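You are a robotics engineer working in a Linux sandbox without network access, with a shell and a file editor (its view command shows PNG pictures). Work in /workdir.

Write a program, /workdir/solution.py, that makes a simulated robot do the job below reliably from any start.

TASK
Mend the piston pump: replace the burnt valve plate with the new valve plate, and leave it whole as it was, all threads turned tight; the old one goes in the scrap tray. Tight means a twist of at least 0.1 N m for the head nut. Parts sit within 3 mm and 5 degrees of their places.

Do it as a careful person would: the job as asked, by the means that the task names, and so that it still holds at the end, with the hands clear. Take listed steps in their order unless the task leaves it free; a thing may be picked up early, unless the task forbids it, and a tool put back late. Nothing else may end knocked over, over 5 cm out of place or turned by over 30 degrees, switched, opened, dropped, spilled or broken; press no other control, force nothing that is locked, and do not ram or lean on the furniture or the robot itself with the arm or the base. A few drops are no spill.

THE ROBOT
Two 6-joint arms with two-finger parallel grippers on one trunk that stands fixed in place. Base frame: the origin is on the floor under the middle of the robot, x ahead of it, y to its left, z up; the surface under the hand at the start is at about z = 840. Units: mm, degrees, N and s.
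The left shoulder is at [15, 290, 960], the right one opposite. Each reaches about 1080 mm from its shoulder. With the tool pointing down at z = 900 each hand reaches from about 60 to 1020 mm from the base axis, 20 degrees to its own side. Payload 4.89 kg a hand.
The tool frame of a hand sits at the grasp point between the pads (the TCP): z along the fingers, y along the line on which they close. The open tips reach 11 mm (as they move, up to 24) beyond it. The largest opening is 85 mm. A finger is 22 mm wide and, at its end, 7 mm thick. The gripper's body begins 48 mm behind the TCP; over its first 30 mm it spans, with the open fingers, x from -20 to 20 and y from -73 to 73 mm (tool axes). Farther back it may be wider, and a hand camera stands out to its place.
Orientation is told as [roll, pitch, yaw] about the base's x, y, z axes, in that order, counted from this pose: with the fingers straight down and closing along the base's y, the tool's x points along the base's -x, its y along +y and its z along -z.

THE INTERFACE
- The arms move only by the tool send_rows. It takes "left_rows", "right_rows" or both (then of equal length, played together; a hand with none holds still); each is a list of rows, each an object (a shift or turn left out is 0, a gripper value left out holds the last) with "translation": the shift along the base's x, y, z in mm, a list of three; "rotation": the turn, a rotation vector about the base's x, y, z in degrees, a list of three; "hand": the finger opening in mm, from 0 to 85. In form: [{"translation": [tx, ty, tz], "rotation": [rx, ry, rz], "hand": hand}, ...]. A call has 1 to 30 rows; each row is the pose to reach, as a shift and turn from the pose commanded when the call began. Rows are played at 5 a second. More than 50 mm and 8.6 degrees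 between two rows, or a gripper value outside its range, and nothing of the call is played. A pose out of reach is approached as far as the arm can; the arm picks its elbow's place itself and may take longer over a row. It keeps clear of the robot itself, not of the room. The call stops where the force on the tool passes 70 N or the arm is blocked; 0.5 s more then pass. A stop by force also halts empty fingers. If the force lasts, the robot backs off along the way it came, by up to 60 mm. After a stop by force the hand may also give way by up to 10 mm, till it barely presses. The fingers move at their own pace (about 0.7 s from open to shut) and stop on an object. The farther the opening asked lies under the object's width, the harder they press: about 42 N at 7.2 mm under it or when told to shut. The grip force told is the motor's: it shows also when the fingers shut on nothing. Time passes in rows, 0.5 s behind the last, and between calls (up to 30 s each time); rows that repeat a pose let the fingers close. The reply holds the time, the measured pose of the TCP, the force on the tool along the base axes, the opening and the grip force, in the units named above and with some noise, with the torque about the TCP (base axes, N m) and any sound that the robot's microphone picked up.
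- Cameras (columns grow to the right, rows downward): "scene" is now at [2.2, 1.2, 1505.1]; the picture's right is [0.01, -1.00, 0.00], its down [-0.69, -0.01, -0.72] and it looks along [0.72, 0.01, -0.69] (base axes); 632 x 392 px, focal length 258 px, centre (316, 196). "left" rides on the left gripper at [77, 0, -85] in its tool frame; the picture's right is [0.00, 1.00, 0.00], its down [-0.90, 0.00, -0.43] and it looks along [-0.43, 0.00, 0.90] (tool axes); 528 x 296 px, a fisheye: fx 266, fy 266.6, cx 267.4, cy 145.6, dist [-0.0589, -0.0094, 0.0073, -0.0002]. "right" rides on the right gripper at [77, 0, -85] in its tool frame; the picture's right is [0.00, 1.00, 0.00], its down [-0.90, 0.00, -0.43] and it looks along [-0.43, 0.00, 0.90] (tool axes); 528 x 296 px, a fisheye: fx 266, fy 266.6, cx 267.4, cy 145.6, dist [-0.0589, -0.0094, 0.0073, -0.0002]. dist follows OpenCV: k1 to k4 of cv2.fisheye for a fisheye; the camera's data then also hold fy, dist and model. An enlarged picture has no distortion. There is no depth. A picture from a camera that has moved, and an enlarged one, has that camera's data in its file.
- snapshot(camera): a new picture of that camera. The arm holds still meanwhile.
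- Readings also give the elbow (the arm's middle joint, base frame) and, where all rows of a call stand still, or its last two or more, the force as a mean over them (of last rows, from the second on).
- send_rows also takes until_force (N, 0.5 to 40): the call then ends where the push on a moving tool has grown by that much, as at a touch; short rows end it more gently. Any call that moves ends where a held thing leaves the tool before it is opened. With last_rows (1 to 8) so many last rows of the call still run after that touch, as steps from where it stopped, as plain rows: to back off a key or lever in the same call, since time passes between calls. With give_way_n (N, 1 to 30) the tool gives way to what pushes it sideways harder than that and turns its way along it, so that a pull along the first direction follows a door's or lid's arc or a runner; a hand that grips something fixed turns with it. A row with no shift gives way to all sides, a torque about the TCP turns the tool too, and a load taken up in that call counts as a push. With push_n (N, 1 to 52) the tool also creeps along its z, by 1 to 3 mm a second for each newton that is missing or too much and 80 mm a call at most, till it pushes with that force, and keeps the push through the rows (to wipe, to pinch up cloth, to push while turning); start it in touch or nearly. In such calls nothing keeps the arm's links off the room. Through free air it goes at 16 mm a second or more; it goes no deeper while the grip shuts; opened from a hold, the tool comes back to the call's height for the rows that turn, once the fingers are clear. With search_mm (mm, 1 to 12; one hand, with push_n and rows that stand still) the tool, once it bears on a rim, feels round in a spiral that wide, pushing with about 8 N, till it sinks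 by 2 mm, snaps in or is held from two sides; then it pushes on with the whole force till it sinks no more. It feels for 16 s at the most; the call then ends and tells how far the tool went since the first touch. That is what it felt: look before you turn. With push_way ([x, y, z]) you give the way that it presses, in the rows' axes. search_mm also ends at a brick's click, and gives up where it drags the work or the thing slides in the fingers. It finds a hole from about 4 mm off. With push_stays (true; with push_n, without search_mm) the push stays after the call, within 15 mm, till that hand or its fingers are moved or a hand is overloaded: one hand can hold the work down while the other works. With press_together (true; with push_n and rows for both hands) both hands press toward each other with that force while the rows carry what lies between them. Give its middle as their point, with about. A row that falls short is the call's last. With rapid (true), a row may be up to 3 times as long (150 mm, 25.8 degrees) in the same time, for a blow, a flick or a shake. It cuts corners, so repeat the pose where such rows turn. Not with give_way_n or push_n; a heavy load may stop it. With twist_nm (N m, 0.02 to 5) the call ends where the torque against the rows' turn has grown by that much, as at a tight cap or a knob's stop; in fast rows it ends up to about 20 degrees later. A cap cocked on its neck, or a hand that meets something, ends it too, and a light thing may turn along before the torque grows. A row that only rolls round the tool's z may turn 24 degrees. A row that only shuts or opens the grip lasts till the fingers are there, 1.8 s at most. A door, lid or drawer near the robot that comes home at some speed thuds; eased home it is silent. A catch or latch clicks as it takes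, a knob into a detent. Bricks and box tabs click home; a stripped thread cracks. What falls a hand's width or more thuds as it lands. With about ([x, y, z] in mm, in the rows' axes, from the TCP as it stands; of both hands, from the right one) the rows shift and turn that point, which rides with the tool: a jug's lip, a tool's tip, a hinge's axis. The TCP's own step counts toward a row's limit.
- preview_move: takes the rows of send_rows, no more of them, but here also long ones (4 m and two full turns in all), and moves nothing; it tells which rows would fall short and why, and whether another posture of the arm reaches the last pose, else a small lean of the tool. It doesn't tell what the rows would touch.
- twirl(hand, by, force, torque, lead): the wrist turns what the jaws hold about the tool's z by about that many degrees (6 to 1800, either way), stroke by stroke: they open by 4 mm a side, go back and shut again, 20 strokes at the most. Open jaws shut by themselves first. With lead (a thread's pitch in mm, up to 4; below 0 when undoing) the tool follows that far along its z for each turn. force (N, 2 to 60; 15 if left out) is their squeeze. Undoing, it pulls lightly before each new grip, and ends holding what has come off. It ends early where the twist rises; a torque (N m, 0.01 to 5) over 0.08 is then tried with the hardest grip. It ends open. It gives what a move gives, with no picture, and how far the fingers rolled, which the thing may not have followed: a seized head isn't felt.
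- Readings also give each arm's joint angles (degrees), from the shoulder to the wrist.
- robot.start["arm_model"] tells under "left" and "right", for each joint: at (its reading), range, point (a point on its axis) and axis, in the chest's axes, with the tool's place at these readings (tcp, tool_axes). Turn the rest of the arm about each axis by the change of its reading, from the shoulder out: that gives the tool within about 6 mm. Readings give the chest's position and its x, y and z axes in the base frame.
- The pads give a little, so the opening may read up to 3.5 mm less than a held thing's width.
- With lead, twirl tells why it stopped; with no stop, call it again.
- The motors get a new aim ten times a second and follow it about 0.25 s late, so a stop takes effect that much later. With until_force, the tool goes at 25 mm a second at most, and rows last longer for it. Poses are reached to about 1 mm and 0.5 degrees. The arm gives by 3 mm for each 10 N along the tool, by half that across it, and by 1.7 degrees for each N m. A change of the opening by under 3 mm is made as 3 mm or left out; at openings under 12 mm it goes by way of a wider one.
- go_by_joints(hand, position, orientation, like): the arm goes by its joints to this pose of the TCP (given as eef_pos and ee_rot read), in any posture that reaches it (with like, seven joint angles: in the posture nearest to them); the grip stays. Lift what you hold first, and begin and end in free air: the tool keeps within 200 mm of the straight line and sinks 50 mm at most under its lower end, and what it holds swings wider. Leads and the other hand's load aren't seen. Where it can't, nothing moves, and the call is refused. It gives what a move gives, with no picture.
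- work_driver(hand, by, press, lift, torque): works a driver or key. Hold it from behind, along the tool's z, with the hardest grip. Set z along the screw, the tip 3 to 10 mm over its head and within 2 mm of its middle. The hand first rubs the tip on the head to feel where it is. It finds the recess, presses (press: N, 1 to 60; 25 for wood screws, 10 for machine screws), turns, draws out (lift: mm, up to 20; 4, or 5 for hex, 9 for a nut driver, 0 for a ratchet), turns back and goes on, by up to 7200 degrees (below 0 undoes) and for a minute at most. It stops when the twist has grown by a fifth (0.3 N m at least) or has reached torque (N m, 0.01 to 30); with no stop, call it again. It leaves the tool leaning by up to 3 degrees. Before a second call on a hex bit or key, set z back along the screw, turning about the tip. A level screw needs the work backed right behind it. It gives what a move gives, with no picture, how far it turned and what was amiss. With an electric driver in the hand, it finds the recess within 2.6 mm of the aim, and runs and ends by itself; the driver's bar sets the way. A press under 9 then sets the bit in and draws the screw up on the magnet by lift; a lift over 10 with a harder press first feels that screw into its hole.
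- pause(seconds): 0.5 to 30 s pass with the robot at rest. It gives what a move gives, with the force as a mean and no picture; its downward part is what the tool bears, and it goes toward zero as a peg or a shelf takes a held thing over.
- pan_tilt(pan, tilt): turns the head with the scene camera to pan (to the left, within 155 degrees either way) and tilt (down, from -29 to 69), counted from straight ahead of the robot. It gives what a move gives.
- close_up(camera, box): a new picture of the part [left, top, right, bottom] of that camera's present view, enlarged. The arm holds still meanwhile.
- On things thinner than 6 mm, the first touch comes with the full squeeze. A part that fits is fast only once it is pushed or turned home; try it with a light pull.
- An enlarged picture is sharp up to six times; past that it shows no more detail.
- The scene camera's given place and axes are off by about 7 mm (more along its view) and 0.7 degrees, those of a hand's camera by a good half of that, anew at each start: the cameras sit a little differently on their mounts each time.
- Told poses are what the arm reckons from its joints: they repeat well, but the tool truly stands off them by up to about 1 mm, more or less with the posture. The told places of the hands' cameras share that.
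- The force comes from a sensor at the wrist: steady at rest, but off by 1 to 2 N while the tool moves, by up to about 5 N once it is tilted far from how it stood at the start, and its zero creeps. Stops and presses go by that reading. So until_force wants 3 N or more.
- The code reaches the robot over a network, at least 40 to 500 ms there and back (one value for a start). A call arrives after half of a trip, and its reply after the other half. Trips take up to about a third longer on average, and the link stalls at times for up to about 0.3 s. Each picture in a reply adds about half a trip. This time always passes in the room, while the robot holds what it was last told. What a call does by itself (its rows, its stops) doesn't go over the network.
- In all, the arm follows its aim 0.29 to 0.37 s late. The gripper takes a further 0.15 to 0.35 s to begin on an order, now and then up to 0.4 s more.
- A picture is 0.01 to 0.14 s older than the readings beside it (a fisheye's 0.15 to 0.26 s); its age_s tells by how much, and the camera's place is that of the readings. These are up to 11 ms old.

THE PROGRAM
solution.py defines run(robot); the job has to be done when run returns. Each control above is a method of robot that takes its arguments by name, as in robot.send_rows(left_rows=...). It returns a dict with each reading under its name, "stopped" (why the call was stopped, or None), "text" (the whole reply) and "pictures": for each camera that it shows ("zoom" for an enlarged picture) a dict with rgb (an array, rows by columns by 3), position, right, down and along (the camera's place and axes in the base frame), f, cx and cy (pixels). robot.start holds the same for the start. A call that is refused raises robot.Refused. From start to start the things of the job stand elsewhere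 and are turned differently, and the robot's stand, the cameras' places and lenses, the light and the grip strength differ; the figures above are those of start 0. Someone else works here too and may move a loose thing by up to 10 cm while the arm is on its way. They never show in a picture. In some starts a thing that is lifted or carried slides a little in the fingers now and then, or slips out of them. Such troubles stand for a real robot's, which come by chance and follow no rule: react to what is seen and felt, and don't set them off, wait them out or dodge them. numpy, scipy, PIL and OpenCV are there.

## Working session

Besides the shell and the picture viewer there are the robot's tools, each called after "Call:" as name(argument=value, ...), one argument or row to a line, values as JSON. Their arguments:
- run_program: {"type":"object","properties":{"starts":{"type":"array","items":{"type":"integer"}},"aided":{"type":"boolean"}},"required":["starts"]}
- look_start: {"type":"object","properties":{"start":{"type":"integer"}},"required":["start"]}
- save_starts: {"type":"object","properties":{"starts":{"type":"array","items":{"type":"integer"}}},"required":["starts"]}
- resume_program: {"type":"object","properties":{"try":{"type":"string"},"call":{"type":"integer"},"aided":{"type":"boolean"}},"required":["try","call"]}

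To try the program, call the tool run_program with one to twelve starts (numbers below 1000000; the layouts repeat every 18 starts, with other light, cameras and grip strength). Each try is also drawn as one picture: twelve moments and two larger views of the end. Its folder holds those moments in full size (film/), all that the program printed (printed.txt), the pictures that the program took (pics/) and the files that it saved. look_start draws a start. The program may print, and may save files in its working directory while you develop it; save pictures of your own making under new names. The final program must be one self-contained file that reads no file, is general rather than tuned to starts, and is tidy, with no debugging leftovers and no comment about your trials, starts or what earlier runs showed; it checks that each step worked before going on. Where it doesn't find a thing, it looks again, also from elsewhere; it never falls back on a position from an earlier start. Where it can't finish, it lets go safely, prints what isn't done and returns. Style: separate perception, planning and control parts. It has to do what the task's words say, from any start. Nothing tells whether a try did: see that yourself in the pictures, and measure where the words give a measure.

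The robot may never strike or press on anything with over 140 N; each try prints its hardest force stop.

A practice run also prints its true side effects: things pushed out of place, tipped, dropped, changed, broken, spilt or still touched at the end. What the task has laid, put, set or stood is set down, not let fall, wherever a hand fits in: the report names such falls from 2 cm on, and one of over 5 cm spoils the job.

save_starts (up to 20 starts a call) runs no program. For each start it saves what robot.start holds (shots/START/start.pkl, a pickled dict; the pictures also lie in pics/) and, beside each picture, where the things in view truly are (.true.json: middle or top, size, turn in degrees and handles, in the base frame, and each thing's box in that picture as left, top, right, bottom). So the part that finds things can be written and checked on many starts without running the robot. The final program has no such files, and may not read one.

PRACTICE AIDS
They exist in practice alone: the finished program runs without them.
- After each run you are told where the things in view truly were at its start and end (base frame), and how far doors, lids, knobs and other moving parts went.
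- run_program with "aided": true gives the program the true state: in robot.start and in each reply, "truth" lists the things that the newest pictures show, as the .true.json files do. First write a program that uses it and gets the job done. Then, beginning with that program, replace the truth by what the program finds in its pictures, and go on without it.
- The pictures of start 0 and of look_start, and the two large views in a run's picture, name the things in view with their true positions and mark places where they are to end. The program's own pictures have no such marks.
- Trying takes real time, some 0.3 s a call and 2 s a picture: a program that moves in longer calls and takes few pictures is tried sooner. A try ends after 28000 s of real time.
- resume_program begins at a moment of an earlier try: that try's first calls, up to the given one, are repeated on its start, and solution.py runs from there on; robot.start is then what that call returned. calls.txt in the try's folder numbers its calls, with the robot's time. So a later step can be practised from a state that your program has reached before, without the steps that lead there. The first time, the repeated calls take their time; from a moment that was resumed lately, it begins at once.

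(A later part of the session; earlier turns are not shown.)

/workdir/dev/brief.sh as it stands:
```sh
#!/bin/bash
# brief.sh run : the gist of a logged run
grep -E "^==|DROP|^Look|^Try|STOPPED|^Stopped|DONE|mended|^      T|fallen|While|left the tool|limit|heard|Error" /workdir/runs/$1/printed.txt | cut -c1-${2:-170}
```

```bash
cd /workdir && dev/brief.sh $(ls runs | tail -1) | grep -v "T \['head nut"
```

```text
== 9 take off the oil baffle after call 0
DROP at [ 657. -123. 1069.   15.    0.    0.]
Looking for the oil baffle: dev drop.
    measure_fallen [[731.6, -285.4, 842.6, 0.0, 0.0, 0.0], 14] -> None 0.4s
    measure_fallen [[659.6, -63.4, 868.6, 0.0, 0.0, 0.0], 14] -> None 0.4s
    measure_fallen [[820.1, -91.9, 842.6, 0.0, 0.0, 0.0], 14] -> None 0.4s
    measure_fallen [[856.1, -60.4, 907.6, 0.0, 0.0, 0.0], 14] -> None 0.5s
    measure_fallen [[680.6, 49.1, 1037.6, 0.0, 0.0, 0.0], 14] -> None 0.4s
    measure_fallen [[626.6, -226.9, 1011.6, 0.0, 0.0, 0.0], 14] -> None 0.5s
    measure_fallen [[709.1, -157.9, 1037.6, 0.0, 0.0, 0.0], 14] -> None 0.3s
    measure_fallen [[767.6, -294.4, 842.6, 0.0, 0.0, 0.0], 14] -> None 0.4s
    measure_fallen [[730.1, -280.9, 842.6, 0.0, 0.0, 0.0], 14] -> None 0.4s
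    measure_fallen [[358.1, -157.9, 842.6, 0.0, 0.0, 0.0], 14] -> None 0.4s
    measure_fallen [[880.1, -204.4, 1024.6, 0.0, 0.0, 0.0], 14] -> None 0.4s
    measure_fallen [[872.6, -97.9, 881.6, 0.0, 0.0, 0.0], 14] -> None 0.5s
    measure_fallen [[691.1, -69.4, 1037.6, 0.0, 0.0, 0.0], 14] -> None 0.4s
    measure_fallen [[721.1, -277.9, 855.6, 0.0, 0.0, 0.0], 14] -> None 0.4s
    measure_fallen [[628.1, -181.9, 1024.6, 0.0, 0.0, 0.0], 14] -> None 0.5s
    measure_fallen [[803.6, -43.9, 933.6, 0.0, 0.0, 0.0], 14] -> None 0.4s
    measure_fallen [[862.1, -78.4, 842.6, 0.0, 0.0, 0.0], 14] -> None 0.5s
    measure_fallen [[500.6, -202.9, 1037.6, 0.0, 0.0, 0.0], 14] -> None 0.3s
    measure_fallen [[565.1, -274.9, 1037.6, 0.0, 0.0, 0.0], 14] -> None 0.3s
    measure_fallen [[350.6, -73.9, 842.6, 0.0, 0.0, 0.0], 14] -> None 0.5s
    measure_fallen [[838.1, -87.4, 933.6, 0.0, 0.0, 0.0], 14] -> None 0.4s
    measure_fallen [[448.1, -336.4, 842.6, 0.0, 0.0, 0.0], 14] -> None 0.4s
    measure_fallen [[532.1, 145.1, 868.6, 0.0, 0.0, 0.0], 14] -> None 0.4s
    measure_fallen [[847.1, -82.9, 868.6, 0.0, 0.0, 0.0], 14] -> None 0.6s
    measure_fallen [[550.1, -190.9, 1037.6, 0.0, 0.0, 0.0], 14] -> [552.57, -186.6, 1043.28, -0.0, 0.62, -0.13] 0.3s
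    measure_fallen [[552.57, -186.6, 1043.28, -0.0, 0.62, -0.13], 14] -> None 0.4s
    measure_fallen [[711.97, -279.2, 868.6, 0.0, 0.0, 0.0], 14] -> None 0.4s
    measure_fallen [[464.47, -364.7, 855.6, 0.0, 0.0, 0.0], 14] -> None 0.4s
    measure_fallen [[663.97, -58.7, 855.6, 0.0, 0.0, 0.0], 14] -> None 0.4s
    measure_fallen [[458.47, -337.7, 842.6, 0.0, 0.0, 0.0], 14] -> None 0.5s
    measure_fallen [[705.97, -120.2, 1011.6, 0.0, 0.0, 0.0], 14] -> None 0.4s
    measure_fallen [[621.97, -130.7, 1037.6, 0.0, 0.0, 0.0], 14] -> None 0.4s
    measure_fallen [[359.47, -156.2, 842.6, 0.0, 0.0, 0.0], 14] -> None 0.4s
    measure_fallen [[687.97, -280.7, 920.6, 0.0, 0.0, 0.0], 14] -> None 0.4s
    measure_fallen [[714.97, -108.2, 842.6, 0.0, 0.0, 0.0], 14] -> None 0.4s
    measure_fallen [[698.47, -175.7, 1037.6, 0.0, 0.0, 0.0], 14] -> None 0.5s
    measure_fallen [[432.97, -253.7, 907.6, 0.0, 0.0, 0.0], 14] -> None 0.5s
    measure_fallen [[710.47, -279.2, 920.6, 0.0, 0.0, 0.0], 14] -> None 0.5s
    measure_fallen [[720.97, -277.7, 855.6, 0.0, 0.0, 0.0], 14] -> None 0.4s
    measure_fallen [[728.47, -279.2, 894.6, 0.0, 0.0, 0.0], 14] -> None 0.4s
    measure_fallen [[452.47, -355.7, 881.6, 0.0, 0.0, 0.0], 14] -> None 0.5s
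    measure_fallen [[671.47, -64.7, 842.6, 0.0, 0.0, 0.0], 14] -> None 0.5s
    measure_fallen [[671.47, -124.7, 842.6, 0.0, 0.0, 0.0], 14] -> None 0.5s
    measure_fallen [[632.47, -103.7, 1037.6, 0.0, 0.0, 0.0], 14] -> None 0.4s
    measure_fallen [[746.47, -165.2, 1037.6, 0.0, 0.0, 0.0], 14] -> None 0.3s
    measure_fallen [[678.97, -75.2, 842.6, 0.0, 0.0, 0.0], 14] -> None 0.4s
    measure_fallen [[363.97, -156.2, 842.6, 0.0, 0.0, 0.0], 14] -> None 0.5s
    measure_fallen [[444.97, -334.7, 855.6, 0.0, 0.0, 0.0], 14] -> None 0.4s
    measure_fallen [[710.47, -69.2, 959.6, 0.0, 0.0, 0.0], 14] -> None 0.4s
    measure_fallen [[530.47, -306.2, 1037.6, 0.0, 0.0, 0.0], 14] -> [543.92, -297.09, 1056.94, 0.0, -0.17, -0.53] 0.3s
    measure_fallen [[543.92, -297.09, 1056.94, 0.0, -0.17, -0.53], 14] -> None 0.2s
    measure_fallen [[665.82, -151.19, 842.6, 0.0, 0.0, 0.0], 14] -> None 0.5s
    measure_fallen [[451.32, -373.19, 842.6, 0.0, 0.0, 0.0], 14] -> None 0.4s
    measure_fallen [[733.32, -277.19, 842.6, 0.0, 0.0, 0.0], 14] -> None 0.4s
    measure_fallen [[460.32, -320.69, 1024.6, 0.0, 0.0, 0.0], 14] -> None 0.4s
    measure_fallen [[443.82, -331.19, 894.6, 0.0, 0.0, 0.0], 14] -> None 0.4s
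    measure_fallen [[442.32, -371.69, 920.6, 0.0, 0.0, 0.0], 14] -> None 0.4s
    measure_fallen [[682.32, -232.19, 1037.6, 0.0, 0.0, 0.0], 14] -> None 0.3s
    measure_fallen [[409.32, -149.69, 855.6, 0.0, 0.0, 0.0], 14] -> None 0.5s
    measure_fallen [[449.82, -365.69, 842.6, 0.0, 0.0, 0.0], 14] -> None 0.5s
    measure_fallen [[668.82, -154.19, 842.6, 0.0, 0.0, 0.0], 14] -> None 0.5s
    measure_fallen [[728.82, -245.69, 868.6, 0.0, 0.0, 0.0], 14] -> None 0.5s
    measure_fallen [[484.32, -368.69, 946.6, 0.0, 0.0, 0.0], 14] -> None 0.4s
    measure_fallen [[730.32, -275.69, 842.6, 0.0, 0.0, 0.0], 14] -> None 0.4s
    measure_fallen [[640.32, -257.69, 998.6, 0.0, 0.0, 0.0], 14] -> None 0.6s
    measure_fallen [[365.82, -256.19, 842.6, 0.0, 0.0, 0.0], 14] -> None 0.4s
    measure_fallen [[428.82, -235.19, 842.6, 0.0, 0.0, 0.0], 14] -> None 0.4s
    measure_fallen [[482.82, -311.69, 998.6, 0.0, 0.0, 0.0], 14] -> None 0.4s
    measure_fallen [[463.32, -359.69, 855.6, 0.0, 0.0, 0.0], 14] -> None 0.4s
    measure_fallen [[731.82, -235.19, 1037.6, 0.0, 0.0, 0.0], 14] -> [723.32, -242.25, 1046.27, 0.01, -0.29, -0.58] 0.2s
    measure_fallen [[723.32, -242.25, 1046.27, 0.01, -0.29, -0.58], 14] -> None 0.4s
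    measure_fallen [[776.22, -415.85, 842.6, 0.0, 0.0, 0.0], 14] -> None 0.4s
    measure_fallen [[732.72, -276.35, 894.6, 0.0, 0.0, 0.0], 14] -> None 0.4s
    measure_fallen [[720.72, -285.35, 842.6, 0.0, 0.0, 0.0], 14] -> None 0.3s
    measure_fallen [[707.22, -70.85, 959.6, 0.0, 0.0, 0.0], 14] -> None 0.4s
    measure_fallen [[684.72, -154.85, 1024.6, 0.0, 0.0, 0.0], 14] -> None 0.4s
    measure_fallen [[762.72, -106.85, 1011.6, 0.0, 0.0, 0.0], 14] -> None 0.4s
    measure_fallen [[791.22, -202.85, 1037.6, 0.0, 0.0, 0.0], 14] -> [785.44, -207.83, 1045.2, -0.0, -0.49, 0.09] 0.3s
    measure_fallen [[785.44, -207.83, 1045.2, -0.0, -0.49, 0.09], 14] -> None 0.2s
    measure_fallen [[716.84, -378.43, 933.6, 0.0, 0.0, 0.0], 14] -> None 0.3s
    measure_fallen [[815.84, -366.43, 907.6, 0.0, 0.0, 0.0], 14] -> None 0.3s
    measure_fallen [[713.84, -285.43, 868.6, 0.0, 0.0, 0.0], 14] -> None 0.4s
    measure_fallen [[736.34, -283.93, 868.6, 0.0, 0.0, 0.0], 14] -> None 0.4s
    measure_fallen [[913.34, -94.93, 894.6, 0.0, 0.0, 0.0], 14] -> None 0.4s
    measure_fallen [[703.34, -139.93, 1011.6, 0.0, 0.0, 0.0], 14] -> None 0.4s
    measure_fallen [[829.34, -183.43, 1037.6, 0.0, 0.0, 0.0], 14] -> [824.2, -188.06, 1045.33, -0.0, -0.55, 0.08] 0.2s
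    measure_fallen [[824.2, -188.06, 1045.33, -0.0, -0.55, 0.08], 14] -> None 0.2s
    measure_fallen [[733.1, -273.16, 907.6, 0.0, 0.0, 0.0], 14] -> None 0.4s
    measure_fallen [[799.1, -364.66, 920.6, 0.0, 0.0, 0.0], 14] -> None 0.3s
    measure_fallen [[953.6, -72.16, 855.6, 0.0, 0.0, 0.0], 14] -> None 0.3s
    measure_fallen [[850.1, -298.66, 842.6, 0.0, 0.0, 0.0], 14] -> None 0.5s
    measure_fallen [[880.1, -64.66, 907.6, 0.0, 0.0, 0.0], 14] -> None 0.4s
    measure_fallen [[824.6, -133.66, 1037.6, 0.0, 0.0, 0.0], 14] -> None 0.3s
    measure_fallen [[851.6, -172.66, 1037.6, 0.0, 0.0, 0.0], 14] -> None 0.3s
    measure_fallen [[920.6, -28.66, 842.6, 0.0, 0.0, 0.0], 14] -> None 0.4s
    measure_fallen [[889.1, -117.16, 920.6, 0.0, 0.0, 0.0], 14] -> None 0.4s
    measure_fallen [[958.1, -76.66, 855.6, 0.0, 0.0, 0.0], 14] -> None 0.3s
    measure_fallen [[875.6, -330.16, 855.6, 0.0, 0.0, 0.0], 14] -> None 0.4s
    measure_fallen [[917.6, -87.16, 920.6, 0.0, 0.0, 0.0], 14] -> None 0.4s
    measure_fallen [[743.6, -216.16, 998.6, 0.0, 0.0, 0.0], 14] -> [739.29, -228.22, 978.01, -0.0, 6.46, 20.32] 0.2s
    measure_fallen [[739.29, -228.22, 978.01, -0.0, 6.46, 20.32], 14] -> None 0.4s
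    measure_fallen [[729.19, -371.82, 933.6, 0.0, 0.0, 0.0], 14] -> None 0.3s
    measure_fallen [[738.19, -283.32, 868.6, 0.0, 0.0, 0.0], 14] -> None 0.4s
    measure_fallen [[717.19, -284.82, 855.6, 0.0, 0.0, 0.0], 14] -> None 0.3s
    measure_fallen [[855.19, -379.32, 868.6, 0.0, 0.0, 0.0], 14] -> None 0.4s
    measure_fallen [[708.19, -70.32, 959.6, 0.0, 0.0, 0.0], 14] -> None 0.4s
    measure_fallen [[690.19, -151.32, 1024.6, 0.0, 0.0, 0.0], 14] -> None 0.5s
    measure_fallen [[801.19, -194.82, 1037.6, 0.0, 0.0, 0.0], 14] -> [795.46, -199.18, 1045.71, -0.0, -0.51, 0.09] 0.2s
    measure_fallen [[795.46, -199.18, 1045.71, -0.0, -0.51, 0.09], 14] -> None 0.2s
    measure_fallen [[714.86, -380.28, 933.6, 0.0, 0.0, 0.0], 14] -> None 0.3s
    measure_fallen [[813.86, -369.78, 907.6, 0.0, 0.0, 0.0], 14] -> None 0.3s
    measure_fallen [[713.36, -285.78, 868.6, 0.0, 0.0, 0.0], 14] -> None 0.4s
    measure_fallen [[737.36, -282.78, 868.6, 0.0, 0.0, 0.0], 14] -> None 0.4s
    measure_fallen [[950.36, -72.78, 855.6, 0.0, 0.0, 0.0], 14] -> None 0.3s
    measure_fallen [[689.36, -191.28, 842.6, 0.0, 0.0, 0.0], 14] -> None 0.4s
    measure_fallen [[834.86, -177.78, 1037.6, 0.0, 0.0, 0.0], 14] -> [830.55, -182.89, 1045.32, -0.0, -0.53, 0.02] 0.2s
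    measure_fallen [[830.55, -182.89, 1045.32, -0.0, -0.53, 0.02], 14] -> None 0.2s
    measure_fallen [[797.95, -365.49, 920.6, 0.0, 0.0, 0.0], 14] -> None 0.3s
    measure_fallen [[734.95, -275.49, 894.6, 0.0, 0.0, 0.0], 14] -> None 0.3s
    measure_fallen [[827.95, -131.49, 1037.6, 0.0, 0.0, 0.0], 14] -> None 0.3s
    measure_fallen [[953.95, -71.49, 855.6, 0.0, 0.0, 0.0], 14] -> None 0.3s
    measure_fallen [[850.45, -300.99, 842.6, 0.0, 0.0, 0.0], 14] -> None 0.4s
    measure_fallen [[911.95, -32.49, 855.6, 0.0, 0.0, 0.0], 14] -> None 0.3s
    measure_fallen [[856.45, -168.99, 1037.6, 0.0, 0.0, 0.0], 14] -> None 0.3s
    measure_fallen [[893.95, -107.49, 907.6, 0.0, 0.0, 0.0], 14] -> None 0.5s
    measure_fallen [[920.95, -27.99, 842.6, 0.0, 0.0, 0.0], 14] -> None 0.3s
    measure_fallen [[958.45, -75.99, 855.6, 0.0, 0.0, 0.0], 14] -> None 0.3s
    measure_fallen [[836.95, -278.49, 907.6, 0.0, 0.0, 0.0], 14] -> None 0.4s
    measure_fallen [[919.45, -84.99, 920.6, 0.0, 0.0, 0.0], 14] -> None 0.4s
    measure_fallen [[745.45, -213.99, 998.6, 0.0, 0.0, 0.0], 14] -> [740.96, -226.75, 977.81, -0.0, 5.21, 22.1] 0.2s
Trying again: the oil baffle could not be picked up.
    measure_fallen [[740.96, -226.75, 977.81, -0.0, 5.21, 22.1], 14] -> None 0.3s
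    measure_fallen [[732.36, -380.85, 920.6, 0.0, 0.0, 0.0], 14] -> None 0.3s
    measure_fallen [[738.36, -283.35, 868.6, 0.0, 0.0, 0.0], 14] -> None 0.3s
    measure_fallen [[717.36, -284.85, 855.6, 0.0, 0.0, 0.0], 14] -> None 0.3s
    measure_fallen [[846.36, -373.35, 881.6, 0.0, 0.0, 0.0], 14] -> None 0.3s
    measure_fallen [[706.86, -70.35, 959.6, 0.0, 0.0, 0.0], 14] -> None 0.3s
    measure_fallen [[690.36, -151.35, 1024.6, 0.0, 0.0, 0.0], 14] -> None 0.4s
    measure_fallen [[802.86, -193.35, 1037.6, 0.0, 0.0, 0.0], 14] -> [796.54, -198.89, 1045.44, -0.0, -0.53, 0.1] 0.2s
    measure_fallen [[796.54, -198.89, 1045.44, -0.0, -0.53, 0.1], 14] -> None 0.2s
    measure_fallen [[714.44, -379.99, 933.6, 0.0, 0.0, 0.0], 14] -> None 0.3s
    measure_fallen [[813.44, -369.49, 907.6, 0.0, 0.0, 0.0], 14] -> None 0.3s
    measure_fallen [[717.44, -274.99, 907.6, 0.0, 0.0, 0.0], 14] -> [721.37, -251.16, 979.21, 0.02, 31.27, 3.17] 0.2s
    measure_fallen [[721.37, -251.16, 979.21, 0.02, 31.27, 3.17], 14] -> None 0.4s
    measure_fallen [[777.27, -409.76, 842.6, 0.0, 0.0, 0.0], 14] -> None 0.4s
    measure_fallen [[727.77, -447.26, 881.6, 0.0, 0.0, 0.0], 14] -> None 0.4s
    measure_fallen [[732.27, -276.26, 894.6, 0.0, 0.0, 0.0], 14] -> None 0.4s
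    measure_fallen [[717.27, -280.76, 868.6, 0.0, 0.0, 0.0], 14] -> None 0.4s
    measure_fallen [[706.77, -69.26, 959.6, 0.0, 0.0, 0.0], 14] -> None 0.3s
    measure_fallen [[808.77, -430.76, 1037.6, 0.0, 0.0, 0.0], 14] -> None 0.3s
    measure_fallen [[789.27, -207.26, 1037.6, 0.0, 0.0, 0.0], 14] -> None 0.3s
    measure_fallen [[732.27, -355.76, 842.6, 0.0, 0.0, 0.0], 14] -> None 0.4s
    measure_fallen [[703.77, -280.76, 842.6, 0.0, 0.0, 0.0], 14] -> None 0.4s
    measure_fallen [[850.77, -112.76, 933.6, 0.0, 0.0, 0.0], 14] -> None 0.3s
    measure_fallen [[744.27, -276.26, 842.6, 0.0, 0.0, 0.0], 14] -> None 0.3s
    measure_fallen [[769.77, -157.76, 855.6, 0.0, 0.0, 0.0], 14] -> None 0.4s
    measure_fallen [[720.27, -372.26, 946.6, 0.0, 0.0, 0.0], 14] -> None 0.3s
    measure_fallen [[822.27, -373.76, 907.6, 0.0, 0.0, 0.0], 14] -> None 0.3s
    measure_fallen [[790.77, -123.26, 1037.6, 0.0, 0.0, 0.0], 14] -> [784.42, -126.67, 1046.45, 0.0, 0.6, 0.23] 0.2s
    measure_fallen [[784.42, -126.67, 1046.45, 0.0, 0.6, 0.23], 14] -> None 0.2s
    measure_fallen [[718.82, -238.77, 972.6, 0.0, 0.0, 0.0], 14] -> [718.5, -234.44, 977.74, -0.0, 9.69, -0.55] 0.2s
    measure_fallen [[718.5, -234.44, 977.74, -0.0, 9.69, -0.55], 14] -> None 0.4s
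    measure_fallen [[739.9, -283.54, 868.6, 0.0, 0.0, 0.0], 14] -> None 0.4s
    measure_fallen [[780.4, -423.04, 842.6, 0.0, 0.0, 0.0], 14] -> None 0.4s
    measure_fallen [[717.4, -282.04, 868.6, 0.0, 0.0, 0.0], 14] -> None 0.3s
    measure_fallen [[706.9, -70.54, 959.6, 0.0, 0.0, 0.0], 14] -> None 0.4s
    measure_fallen [[688.9, -145.54, 1011.6, 0.0, 0.0, 0.0], 14] -> None 0.4s
    measure_fallen [[597.4, -93.04, 985.6, 0.0, 0.0, 0.0], 14] -> None 0.2s
    measure_fallen [[787.9, -198.04, 1037.6, 0.0, 0.0, 0.0], 14] -> None 0.3s
    measure_fallen [[744.4, -277.54, 842.6, 0.0, 0.0, 0.0], 14] -> None 0.4s
    measure_fallen [[751.9, -375.04, 842.6, 0.0, 0.0, 0.0], 14] -> None 0.4s
    measure_fallen [[718.9, -282.04, 842.6, 0.0, 0.0, 0.0], 14] -> None 0.4s
    measure_fallen [[858.4, -99.04, 920.6, 0.0, 0.0, 0.0], 14] -> None 0.3s
    measure_fallen [[766.9, -43.54, 881.6, 0.0, 0.0, 0.0], 14] -> None 0.3s
    measure_fallen [[823.9, -379.54, 907.6, 0.0, 0.0, 0.0], 14] -> None 0.3s
    measure_fallen [[718.9, -364.54, 959.6, 0.0, 0.0, 0.0], 14] -> None 0.3s
    measure_fallen [[787.9, -114.04, 1037.6, 0.0, 0.0, 0.0], 14] -> None 0.3s
    measure_fallen [[709.9, -244.54, 972.6, 0.0, 0.0, 0.0], 14] -> [711.55, -240.02, 977.56, -0.01, 18.52, -7.57] 0.2s
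    measure_fallen [[711.55, -240.02, 977.56, -0.01, 18.52, -7.57], 14] -> None 0.3s
    measure_fallen [[732.95, -275.62, 894.6, 0.0, 0.0, 0.0], 14] -> None 0.4s
    measure_fallen [[783.95, -418.12, 842.6, 0.0, 0.0, 0.0], 14] -> None 0.4s
    measure_fallen [[719.45, -283.12, 855.6, 0.0, 0.0, 0.0], 14] -> None 0.4s
    measure_fallen [[707.45, -70.12, 959.6, 0.0, 0.0, 0.0], 14] -> None 0.3s
    measure_fallen [[801.95, -418.12, 1037.6, 0.0, 0.0, 0.0], 14] -> None 0.4s
    measure_fallen [[684.95, -268.12, 1011.6, 0.0, 0.0, 0.0], 14] -> None 0.4s
    measure_fallen [[783.95, -202.12, 1037.6, 0.0, 0.0, 0.0], 14] -> [778.31, -206.63, 1044.97, 0.0, -0.54, 0.08] 0.2s
    measure_fallen [[778.31, -206.63, 1044.97, 0.0, -0.54, 0.08], 14] -> None 0.2s
    measure_fallen [[718.71, -378.73, 933.6, 0.0, 0.0, 0.0], 14] -> None 0.3s
    measure_fallen [[819.21, -368.23, 907.6, 0.0, 0.0, 0.0], 14] -> None 0.3s
    measure_fallen [[735.21, -281.23, 881.6, 0.0, 0.0, 0.0], 14] -> [716.44, -253.03, 979.15, 0.0, 33.7, -1.51] 0.3s
    measure_fallen [[716.44, -253.03, 979.15, 0.0, 33.7, -1.51], 14] -> None 0.3s
    measure_fallen [[781.34, -408.63, 842.6, 0.0, 0.0, 0.0], 14] -> None 0.4s
    measure_fallen [[731.84, -446.13, 881.6, 0.0, 0.0, 0.0], 14] -> None 0.3s
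    measure_fallen [[733.34, -276.63, 894.6, 0.0, 0.0, 0.0], 14] -> None 0.4s
    measure_fallen [[719.84, -281.13, 855.6, 0.0, 0.0, 0.0], 14] -> None 0.3s
    measure_fallen [[707.84, -69.63, 959.6, 0.0, 0.0, 0.0], 14] -> None 0.3s
    measure_fallen [[692.84, -122.13, 972.6, 0.0, 0.0, 0.0], 14] -> None 0.4s
    measure_fallen [[787.34, -209.13, 1037.6, 0.0, 0.0, 0.0], 14] -> None 0.3s
    measure_fallen [[736.34, -353.13, 842.6, 0.0, 0.0, 0.0], 14] -> None 0.4s
    measure_fallen [[704.84, -279.63, 842.6, 0.0, 0.0, 0.0], 14] -> None 0.4s
    measure_fallen [[689.84, -354.63, 868.6, 0.0, 0.0, 0.0], 14] -> None 0.4s
    measure_fallen [[769.34, -158.13, 855.6, 0.0, 0.0, 0.0], 14] -> None 0.3s
    measure_fallen [[745.34, -275.13, 842.6, 0.0, 0.0, 0.0], 14] -> None 0.4s
    measure_fallen [[721.34, -372.63, 946.6, 0.0, 0.0, 0.0], 14] -> None 0.3s
    measure_fallen [[824.84, -374.13, 907.6, 0.0, 0.0, 0.0], 14] -> None 0.3s
    measure_fallen [[787.34, -125.13, 1037.6, 0.0, 0.0, 0.0], 14] -> None 0.3s
    measure_fallen [[712.34, -255.63, 959.6, 0.0, 0.0, 0.0], 14] -> [711.32, -244.79, 977.67, 0.01, 24.09, -7.47] 0.2s
Trying again: the oil baffle could not be picked up.
    measure_fallen [[711.32, -244.79, 977.67, 0.01, 24.09, -7.47], 14] -> None 0.3s
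    measure_fallen [[732.72, -275.89, 894.6, 0.0, 0.0, 0.0], 14] -> None 0.4s
    measure_fallen [[785.22, -415.39, 842.6, 0.0, 0.0, 0.0], 14] -> None 0.4s
    measure_fallen [[729.72, -442.39, 894.6, 0.0, 0.0, 0.0], 14] -> None 0.4s
    measure_fallen [[717.72, -280.39, 868.6, 0.0, 0.0, 0.0], 14] -> None 0.4s
    measure_fallen [[801.72, -422.89, 1037.6, 0.0, 0.0, 0.0], 14] -> None 0.4s
    measure_fallen [[707.22, -70.39, 959.6, 0.0, 0.0, 0.0], 14] -> None 0.4s
    measure_fallen [[783.72, -203.89, 1037.6, 0.0, 0.0, 0.0], 14] -> None 0.3s
    measure_fallen [[738.72, -359.89, 842.6, 0.0, 0.0, 0.0], 14] -> None 0.4s
    measure_fallen [[705.72, -281.89, 842.6, 0.0, 0.0, 0.0], 14] -> None 0.4s
    measure_fallen [[746.22, -275.89, 855.6, 0.0, 0.0, 0.0], 14] -> None 0.5s
    measure_fallen [[848.22, -110.89, 933.6, 0.0, 0.0, 0.0], 14] -> None 0.4s
    measure_fallen [[717.72, -73.39, 881.6, 0.0, 0.0, 0.0], 14] -> None 0.4s
    measure_fallen [[722.22, -373.39, 946.6, 0.0, 0.0, 0.0], 14] -> None 0.3s
    measure_fallen [[825.72, -376.39, 907.6, 0.0, 0.0, 0.0], 14] -> None 0.4s
    measure_fallen [[785.22, -119.89, 1037.6, 0.0, 0.0, 0.0], 14] -> [778.25, -123.08, 1046.35, -0.0, 0.67, 0.17] 0.3s
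    measure_fallen [[778.25, -123.08, 1046.35, -0.0, 0.67, 0.17], 14] -> None 0.2s
    measure_fallen [[717.15, -238.18, 972.6, 0.0, 0.0, 0.0], 14] -> [717.16, -233.57, 977.92, 0.01, 9.05, -2.03] 0.2s
    measure_fallen [[717.16, -233.57, 977.92, 0.01, 9.05, -2.03], 14] -> None 0.4s
    measure_fallen [[728.06, -273.67, 907.6, 0.0, 0.0, 0.0], 14] -> None 0.5s
    measure_fallen [[782.06, -422.17, 842.6, 0.0, 0.0, 0.0], 14] -> None 0.4s
    measure_fallen [[713.06, -278.17, 881.6, 0.0, 0.0, 0.0], 14] -> None 0.4s
    measure_fallen [[707.06, -71.17, 959.6, 0.0, 0.0, 0.0], 14] -> None 0.4s
    measure_fallen [[689.06, -270.67, 998.6, 0.0, 0.0, 0.0], 14] -> None 0.5s
    measure_fallen [[596.06, -92.17, 985.6, 0.0, 0.0, 0.0], 14] -> None 0.3s
    measure_fallen [[788.06, -198.67, 1037.6, 0.0, 0.0, 0.0], 14] -> [781.96, -202.86, 1045.0, -0.0, -0.52, 0.12] 0.3s
    measure_fallen [[781.96, -202.86, 1045.0, -0.0, -0.52, 0.12], 14] -> None 0.2s
    measure_fallen [[717.86, -379.46, 933.6, 0.0, 0.0, 0.0], 14] -> None 0.4s
    measure_fallen [[816.86, -367.46, 907.6, 0.0, 0.0, 0.0], 14] -> None 0.4s
    measure_fallen [[737.36, -283.46, 868.6, 0.0, 0.0, 0.0], 14] -> None 0.4s
    measure_fallen [[716.36, -277.46, 894.6, 0.0, 0.0, 0.0], 14] -> [717.48, -252.22, 978.75, 0.01, 32.41, -0.61] 0.3s
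    measure_fallen [[717.48, -252.22, 978.75, 0.01, 32.41, -0.61], 14] -> None 0.4s
    measure_fallen [[779.38, -409.32, 842.6, 0.0, 0.0, 0.0], 14] -> None 0.4s
    measure_fallen [[732.88, -275.82, 894.6, 0.0, 0.0, 0.0], 14] -> None 0.4s
    measure_fallen [[731.38, -446.82, 881.6, 0.0, 0.0, 0.0], 14] -> None 0.4s
    measure_fallen [[716.38, -280.32, 868.6, 0.0, 0.0, 0.0], 14] -> None 0.5s
    measure_fallen [[707.38, -68.82, 959.6, 0.0, 0.0, 0.0], 14] -> None 0.4s
    measure_fallen [[693.88, -122.82, 972.6, 0.0, 0.0, 0.0], 14] -> None 0.4s
    measure_fallen [[786.88, -208.32, 1037.6, 0.0, 0.0, 0.0], 14] -> None 0.3s
    measure_fallen [[723.88, -341.82, 920.6, 0.0, 0.0, 0.0], 14] -> None 0.6s
    measure_fallen [[704.38, -280.32, 842.6, 0.0, 0.0, 0.0], 14] -> None 0.6s
    measure_fallen [[768.88, -158.82, 855.6, 0.0, 0.0, 0.0], 14] -> None 0.4s
    measure_fallen [[689.38, -355.32, 855.6, 0.0, 0.0, 0.0], 14] -> None 0.4s
    measure_fallen [[675.88, -169.32, 881.6, 0.0, 0.0, 0.0], 14] -> None 0.5s
    measure_fallen [[720.88, -373.32, 946.6, 0.0, 0.0, 0.0], 14] -> None 0.4s
    measure_fallen [[788.38, -124.32, 1037.6, 0.0, 0.0, 0.0], 14] -> [781.87, -127.19, 1046.0, 0.01, 0.58, 0.22] 0.3s
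    measure_fallen [[781.87, -127.19, 1046.0, 0.01, 0.58, 0.22], 14] -> None 0.2s
    measure_fallen [[717.77, -239.29, 972.6, 0.0, 0.0, 0.0], 14] -> [717.79, -234.67, 977.58, 0.0, 10.05, -1.14] 0.3s
    measure_fallen [[717.79, -234.67, 977.58, 0.0, 10.05, -1.14], 14] -> None 0.4s
    measure_fallen [[739.19, -283.77, 868.6, 0.0, 0.0, 0.0], 14] -> None 0.5s
    measure_fallen [[779.69, -421.77, 842.6, 0.0, 0.0, 0.0], 14] -> None 0.5s
    measure_fallen [[716.69, -280.77, 868.6, 0.0, 0.0, 0.0], 14] -> None 0.4s
    measure_fallen [[707.69, -70.77, 959.6, 0.0, 0.0, 0.0], 14] -> None 0.5s
    measure_fallen [[679.19, -160.77, 1037.6, 0.0, 0.0, 0.0], 14] -> None 0.4s
    measure_fallen [[596.69, -93.27, 985.6, 0.0, 0.0, 0.0], 14] -> None 0.4s
    measure_fallen [[788.69, -198.27, 1037.6, 0.0, 0.0, 0.0], 14] -> [782.16, -203.24, 1045.44, -0.0, -0.48, 0.1] 0.2s
    measure_fallen [[782.16, -203.24, 1045.44, -0.0, -0.48, 0.1], 14] -> None 0.2s
    measure_fallen [[718.06, -379.84, 933.6, 0.0, 0.0, 0.0], 14] -> None 0.4s
    measure_fallen [[817.06, -367.84, 907.6, 0.0, 0.0, 0.0], 14] -> None 0.4s
    measure_fallen [[713.56, -285.34, 868.6, 0.0, 0.0, 0.0], 14] -> None 0.4s
    measure_fallen [[737.56, -283.84, 868.6, 0.0, 0.0, 0.0], 14] -> None 0.4s
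    measure_fallen [[671.56, -150.34, 842.6, 0.0, 0.0, 0.0], 14] -> None 0.4s
    measure_fallen [[835.06, -276.34, 894.6, 0.0, 0.0, 0.0], 14] -> None 0.5s
    measure_fallen [[827.56, -180.34, 1037.6, 0.0, 0.0, 0.0], 14] -> [822.49, -184.96, 1045.49, -0.0, -0.49, 0.12] 0.3s
STOPPED the oil baffle could not be picked up
```

```bash
cd /workdir && wc -l src/*.py && cat src/a_model.py
```

```text
  144 src/a_model.py
  343 src/b_perception.py
  232 src/c_planning.py
  130 src/d_control.py
  588 src/e_job.py
 1437 total
"""Replace the burnt valve plate of the piston pump.

One arm undoes the four head nuts, lays head and oil baffle aside, puts the burnt plate in
the scrap tray, fits the new plate and builds the pump up again.

The file has five parts: the model, perception, planning, control and the job itself.
Units are mm, degrees, N and N m. A pose is [x, y, z, yaw, lean about x, lean about y].
"""
from copy import copy
from dataclasses import dataclass
from functools import partial
from itertools import product

import cv2
import numpy as np
from scipy.optimize import least_squares, minimize
from scipy.spatial.transform import Rotation

# ======================================================================================
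# Model: the shapes of robot and parts
# ======================================================================================

BENCH = 840.0           # rough height of the bench, refined by touch
MAT = 2.0               # thickness of the mat
TIP = 24.8              # reach of the nearly shut fingertips beyond the TCP
OPEN = 85.0
YAW_RANGE = 168.0       # usable roll of the hand to either side of the arm's azimuth

# Heights on the pump, above the bench.
PLATE_SEAT, HEAD_SEAT, BAFFLE_SEAT, NUT_SEAT = 128.0, 132.0, 147.0, 166.0
PIN_TOP, STUD_TOP, PUMP_TOP = 159.0, 175.0, 192.0
PUMP_RADIUS = 62.0
BASE_SIDE = TRAY_SIDE = 150.0
BASE_TOP, TRAY_FLOOR, TRAY_RIM = 12.0, 6.0, 30.0

STUD_CIRCLE = 44.0
STUD_ANGLES = (40.0, 230.0, 140.0, 310.0)       # crosswise; uneven, so parts fit one way only
PITCH = 1.25
CAP_OFFSET = 10.5                               # red cap at -y, blue cap at +y of the head


class Trouble(Exception):
    """A step did not work."""


class Lost(Trouble):
    """A part has left the fingers, or is not where they reach for it."""


def heading(angle):
    angle = np.radians(angle)
    return np.stack([np.cos(angle), np.sin(angle)], -1)


def bearing(vector):
    return np.degrees(np.arctan2(vector[1], vector[0]))


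def turned(xy, angle):
    xy = np.asarray(xy, float)
    return xy[..., :1] * heading(angle) + xy[..., 1:2] * heading(angle + 90)


def wrap(angle, period=360.0):
    return (angle + period / 2) % period - period / 2


def distance(a, b):
    return np.linalg.norm(np.asarray(a, float)[..., :2] - np.asarray(b, float)[..., :2], axis=-1)


def pose(xy, z, yaw, lean=(0.0, 0.0)):
    return np.array([xy[0], xy[1], z, yaw, *lean], float)


def shifted(start, xy=(0.0, 0.0), z=0.0, yaw=0.0):
    return start + pose(xy, z, yaw)


def at_height(start, z):
    return shifted(start, z=z - start[2])


def rotation(where):
    """The turn of a pose as a matrix: first its yaw, then its lean."""
    lean = Rotation.from_rotvec([where[4], where[5], 0], degrees=True)
    return (lean * Rotation.from_euler("z", where[3], degrees=True)).as_matrix()


def tool_axes(where):
    """The tool's x, y and z in the base frame, as columns."""
    return rotation(where) * [-1, 1, -1]


@dataclass(frozen=True)
class Kind:
    """A sort of part. Heights count from its foot."""
    height: float
    radius: float
    seat: float             # height of its foot on the pump, above the bench
    hold: float             # height of the TCP while it is held
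    width: float            # finger opening while it is held
    opening: float          # finger opening on the way to it
    grip_yaw: float         # yaw of the hand against the part's own angle ...
    grip_step: float        # ... and the step in which that grip repeats
    rough_step: float       # the step in which there is a grip that does for fetching it
    room: float             # radius to keep free round it on the bench
    circles: tuple = ()     # round edges seen from above as (x, y, z, radius), the rim first

    def rim(self, place):
        """The middle of the topmost wide edge of such a part at that pose."""
        return place[:3] + [0, 0, self.circles[0][2] if self.circles else 0]


HOLES = tuple((*STUD_CIRCLE * heading(a), 4.0, 4.6) for a in STUD_ANGLES)
PORTS = tuple((*36.0 * heading(a), 4.0, 3.2) for a in (0, 90, 180, 270))
PLATE = Kind(height=31, radius=53, seat=PLATE_SEAT, hold=33, width=16.7, opening=30,
             grip_yaw=0, grip_step=180, rough_step=60, room=65, circles=((0, 0, 4.0, 53.0), *HOLES, *PORTS))
HEAD = Kind(height=56, radius=53, seat=HEAD_SEAT, hold=61, width=25.8, opening=42,
            grip_yaw=90, grip_step=180, rough_step=90, room=80,
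            circles=((0, 0, 34.0, 53.0), (0, -CAP_OFFSET, 56.0, 8.5), (0, CAP_OFFSET, 56.0, 8.5)))
BAFFLE = Kind(height=11, radius=22, seat=BAFFLE_SEAT, hold=24, width=42.2, opening=54,
              grip_yaw=0, grip_step=180, rough_step=45, room=42,
              circles=((0, 0, 11.0, 21.1), (0, 0, 11.0, 5.4)))
NUT = Kind(height=18, radius=8.5, seat=NUT_SEAT, hold=33, width=12.9, opening=26,
           grip_yaw=0, grip_step=60, rough_step=60, room=24)


@dataclass(eq=False)
class Part:
    """One part and where it was last seen or put."""
    name: str
    kind: Kind
    place: np.ndarray = None    # pose of the middle of its foot
    on_pump: bool = False
    askew: bool = False         # it does not stand flat on the bench
    home: np.ndarray = None     # its place on the pump
    booked: np.ndarray = None   # circles on the bench that are kept free for it, its own first

    @property
    def xy(self):
        return self.place[:2]
```

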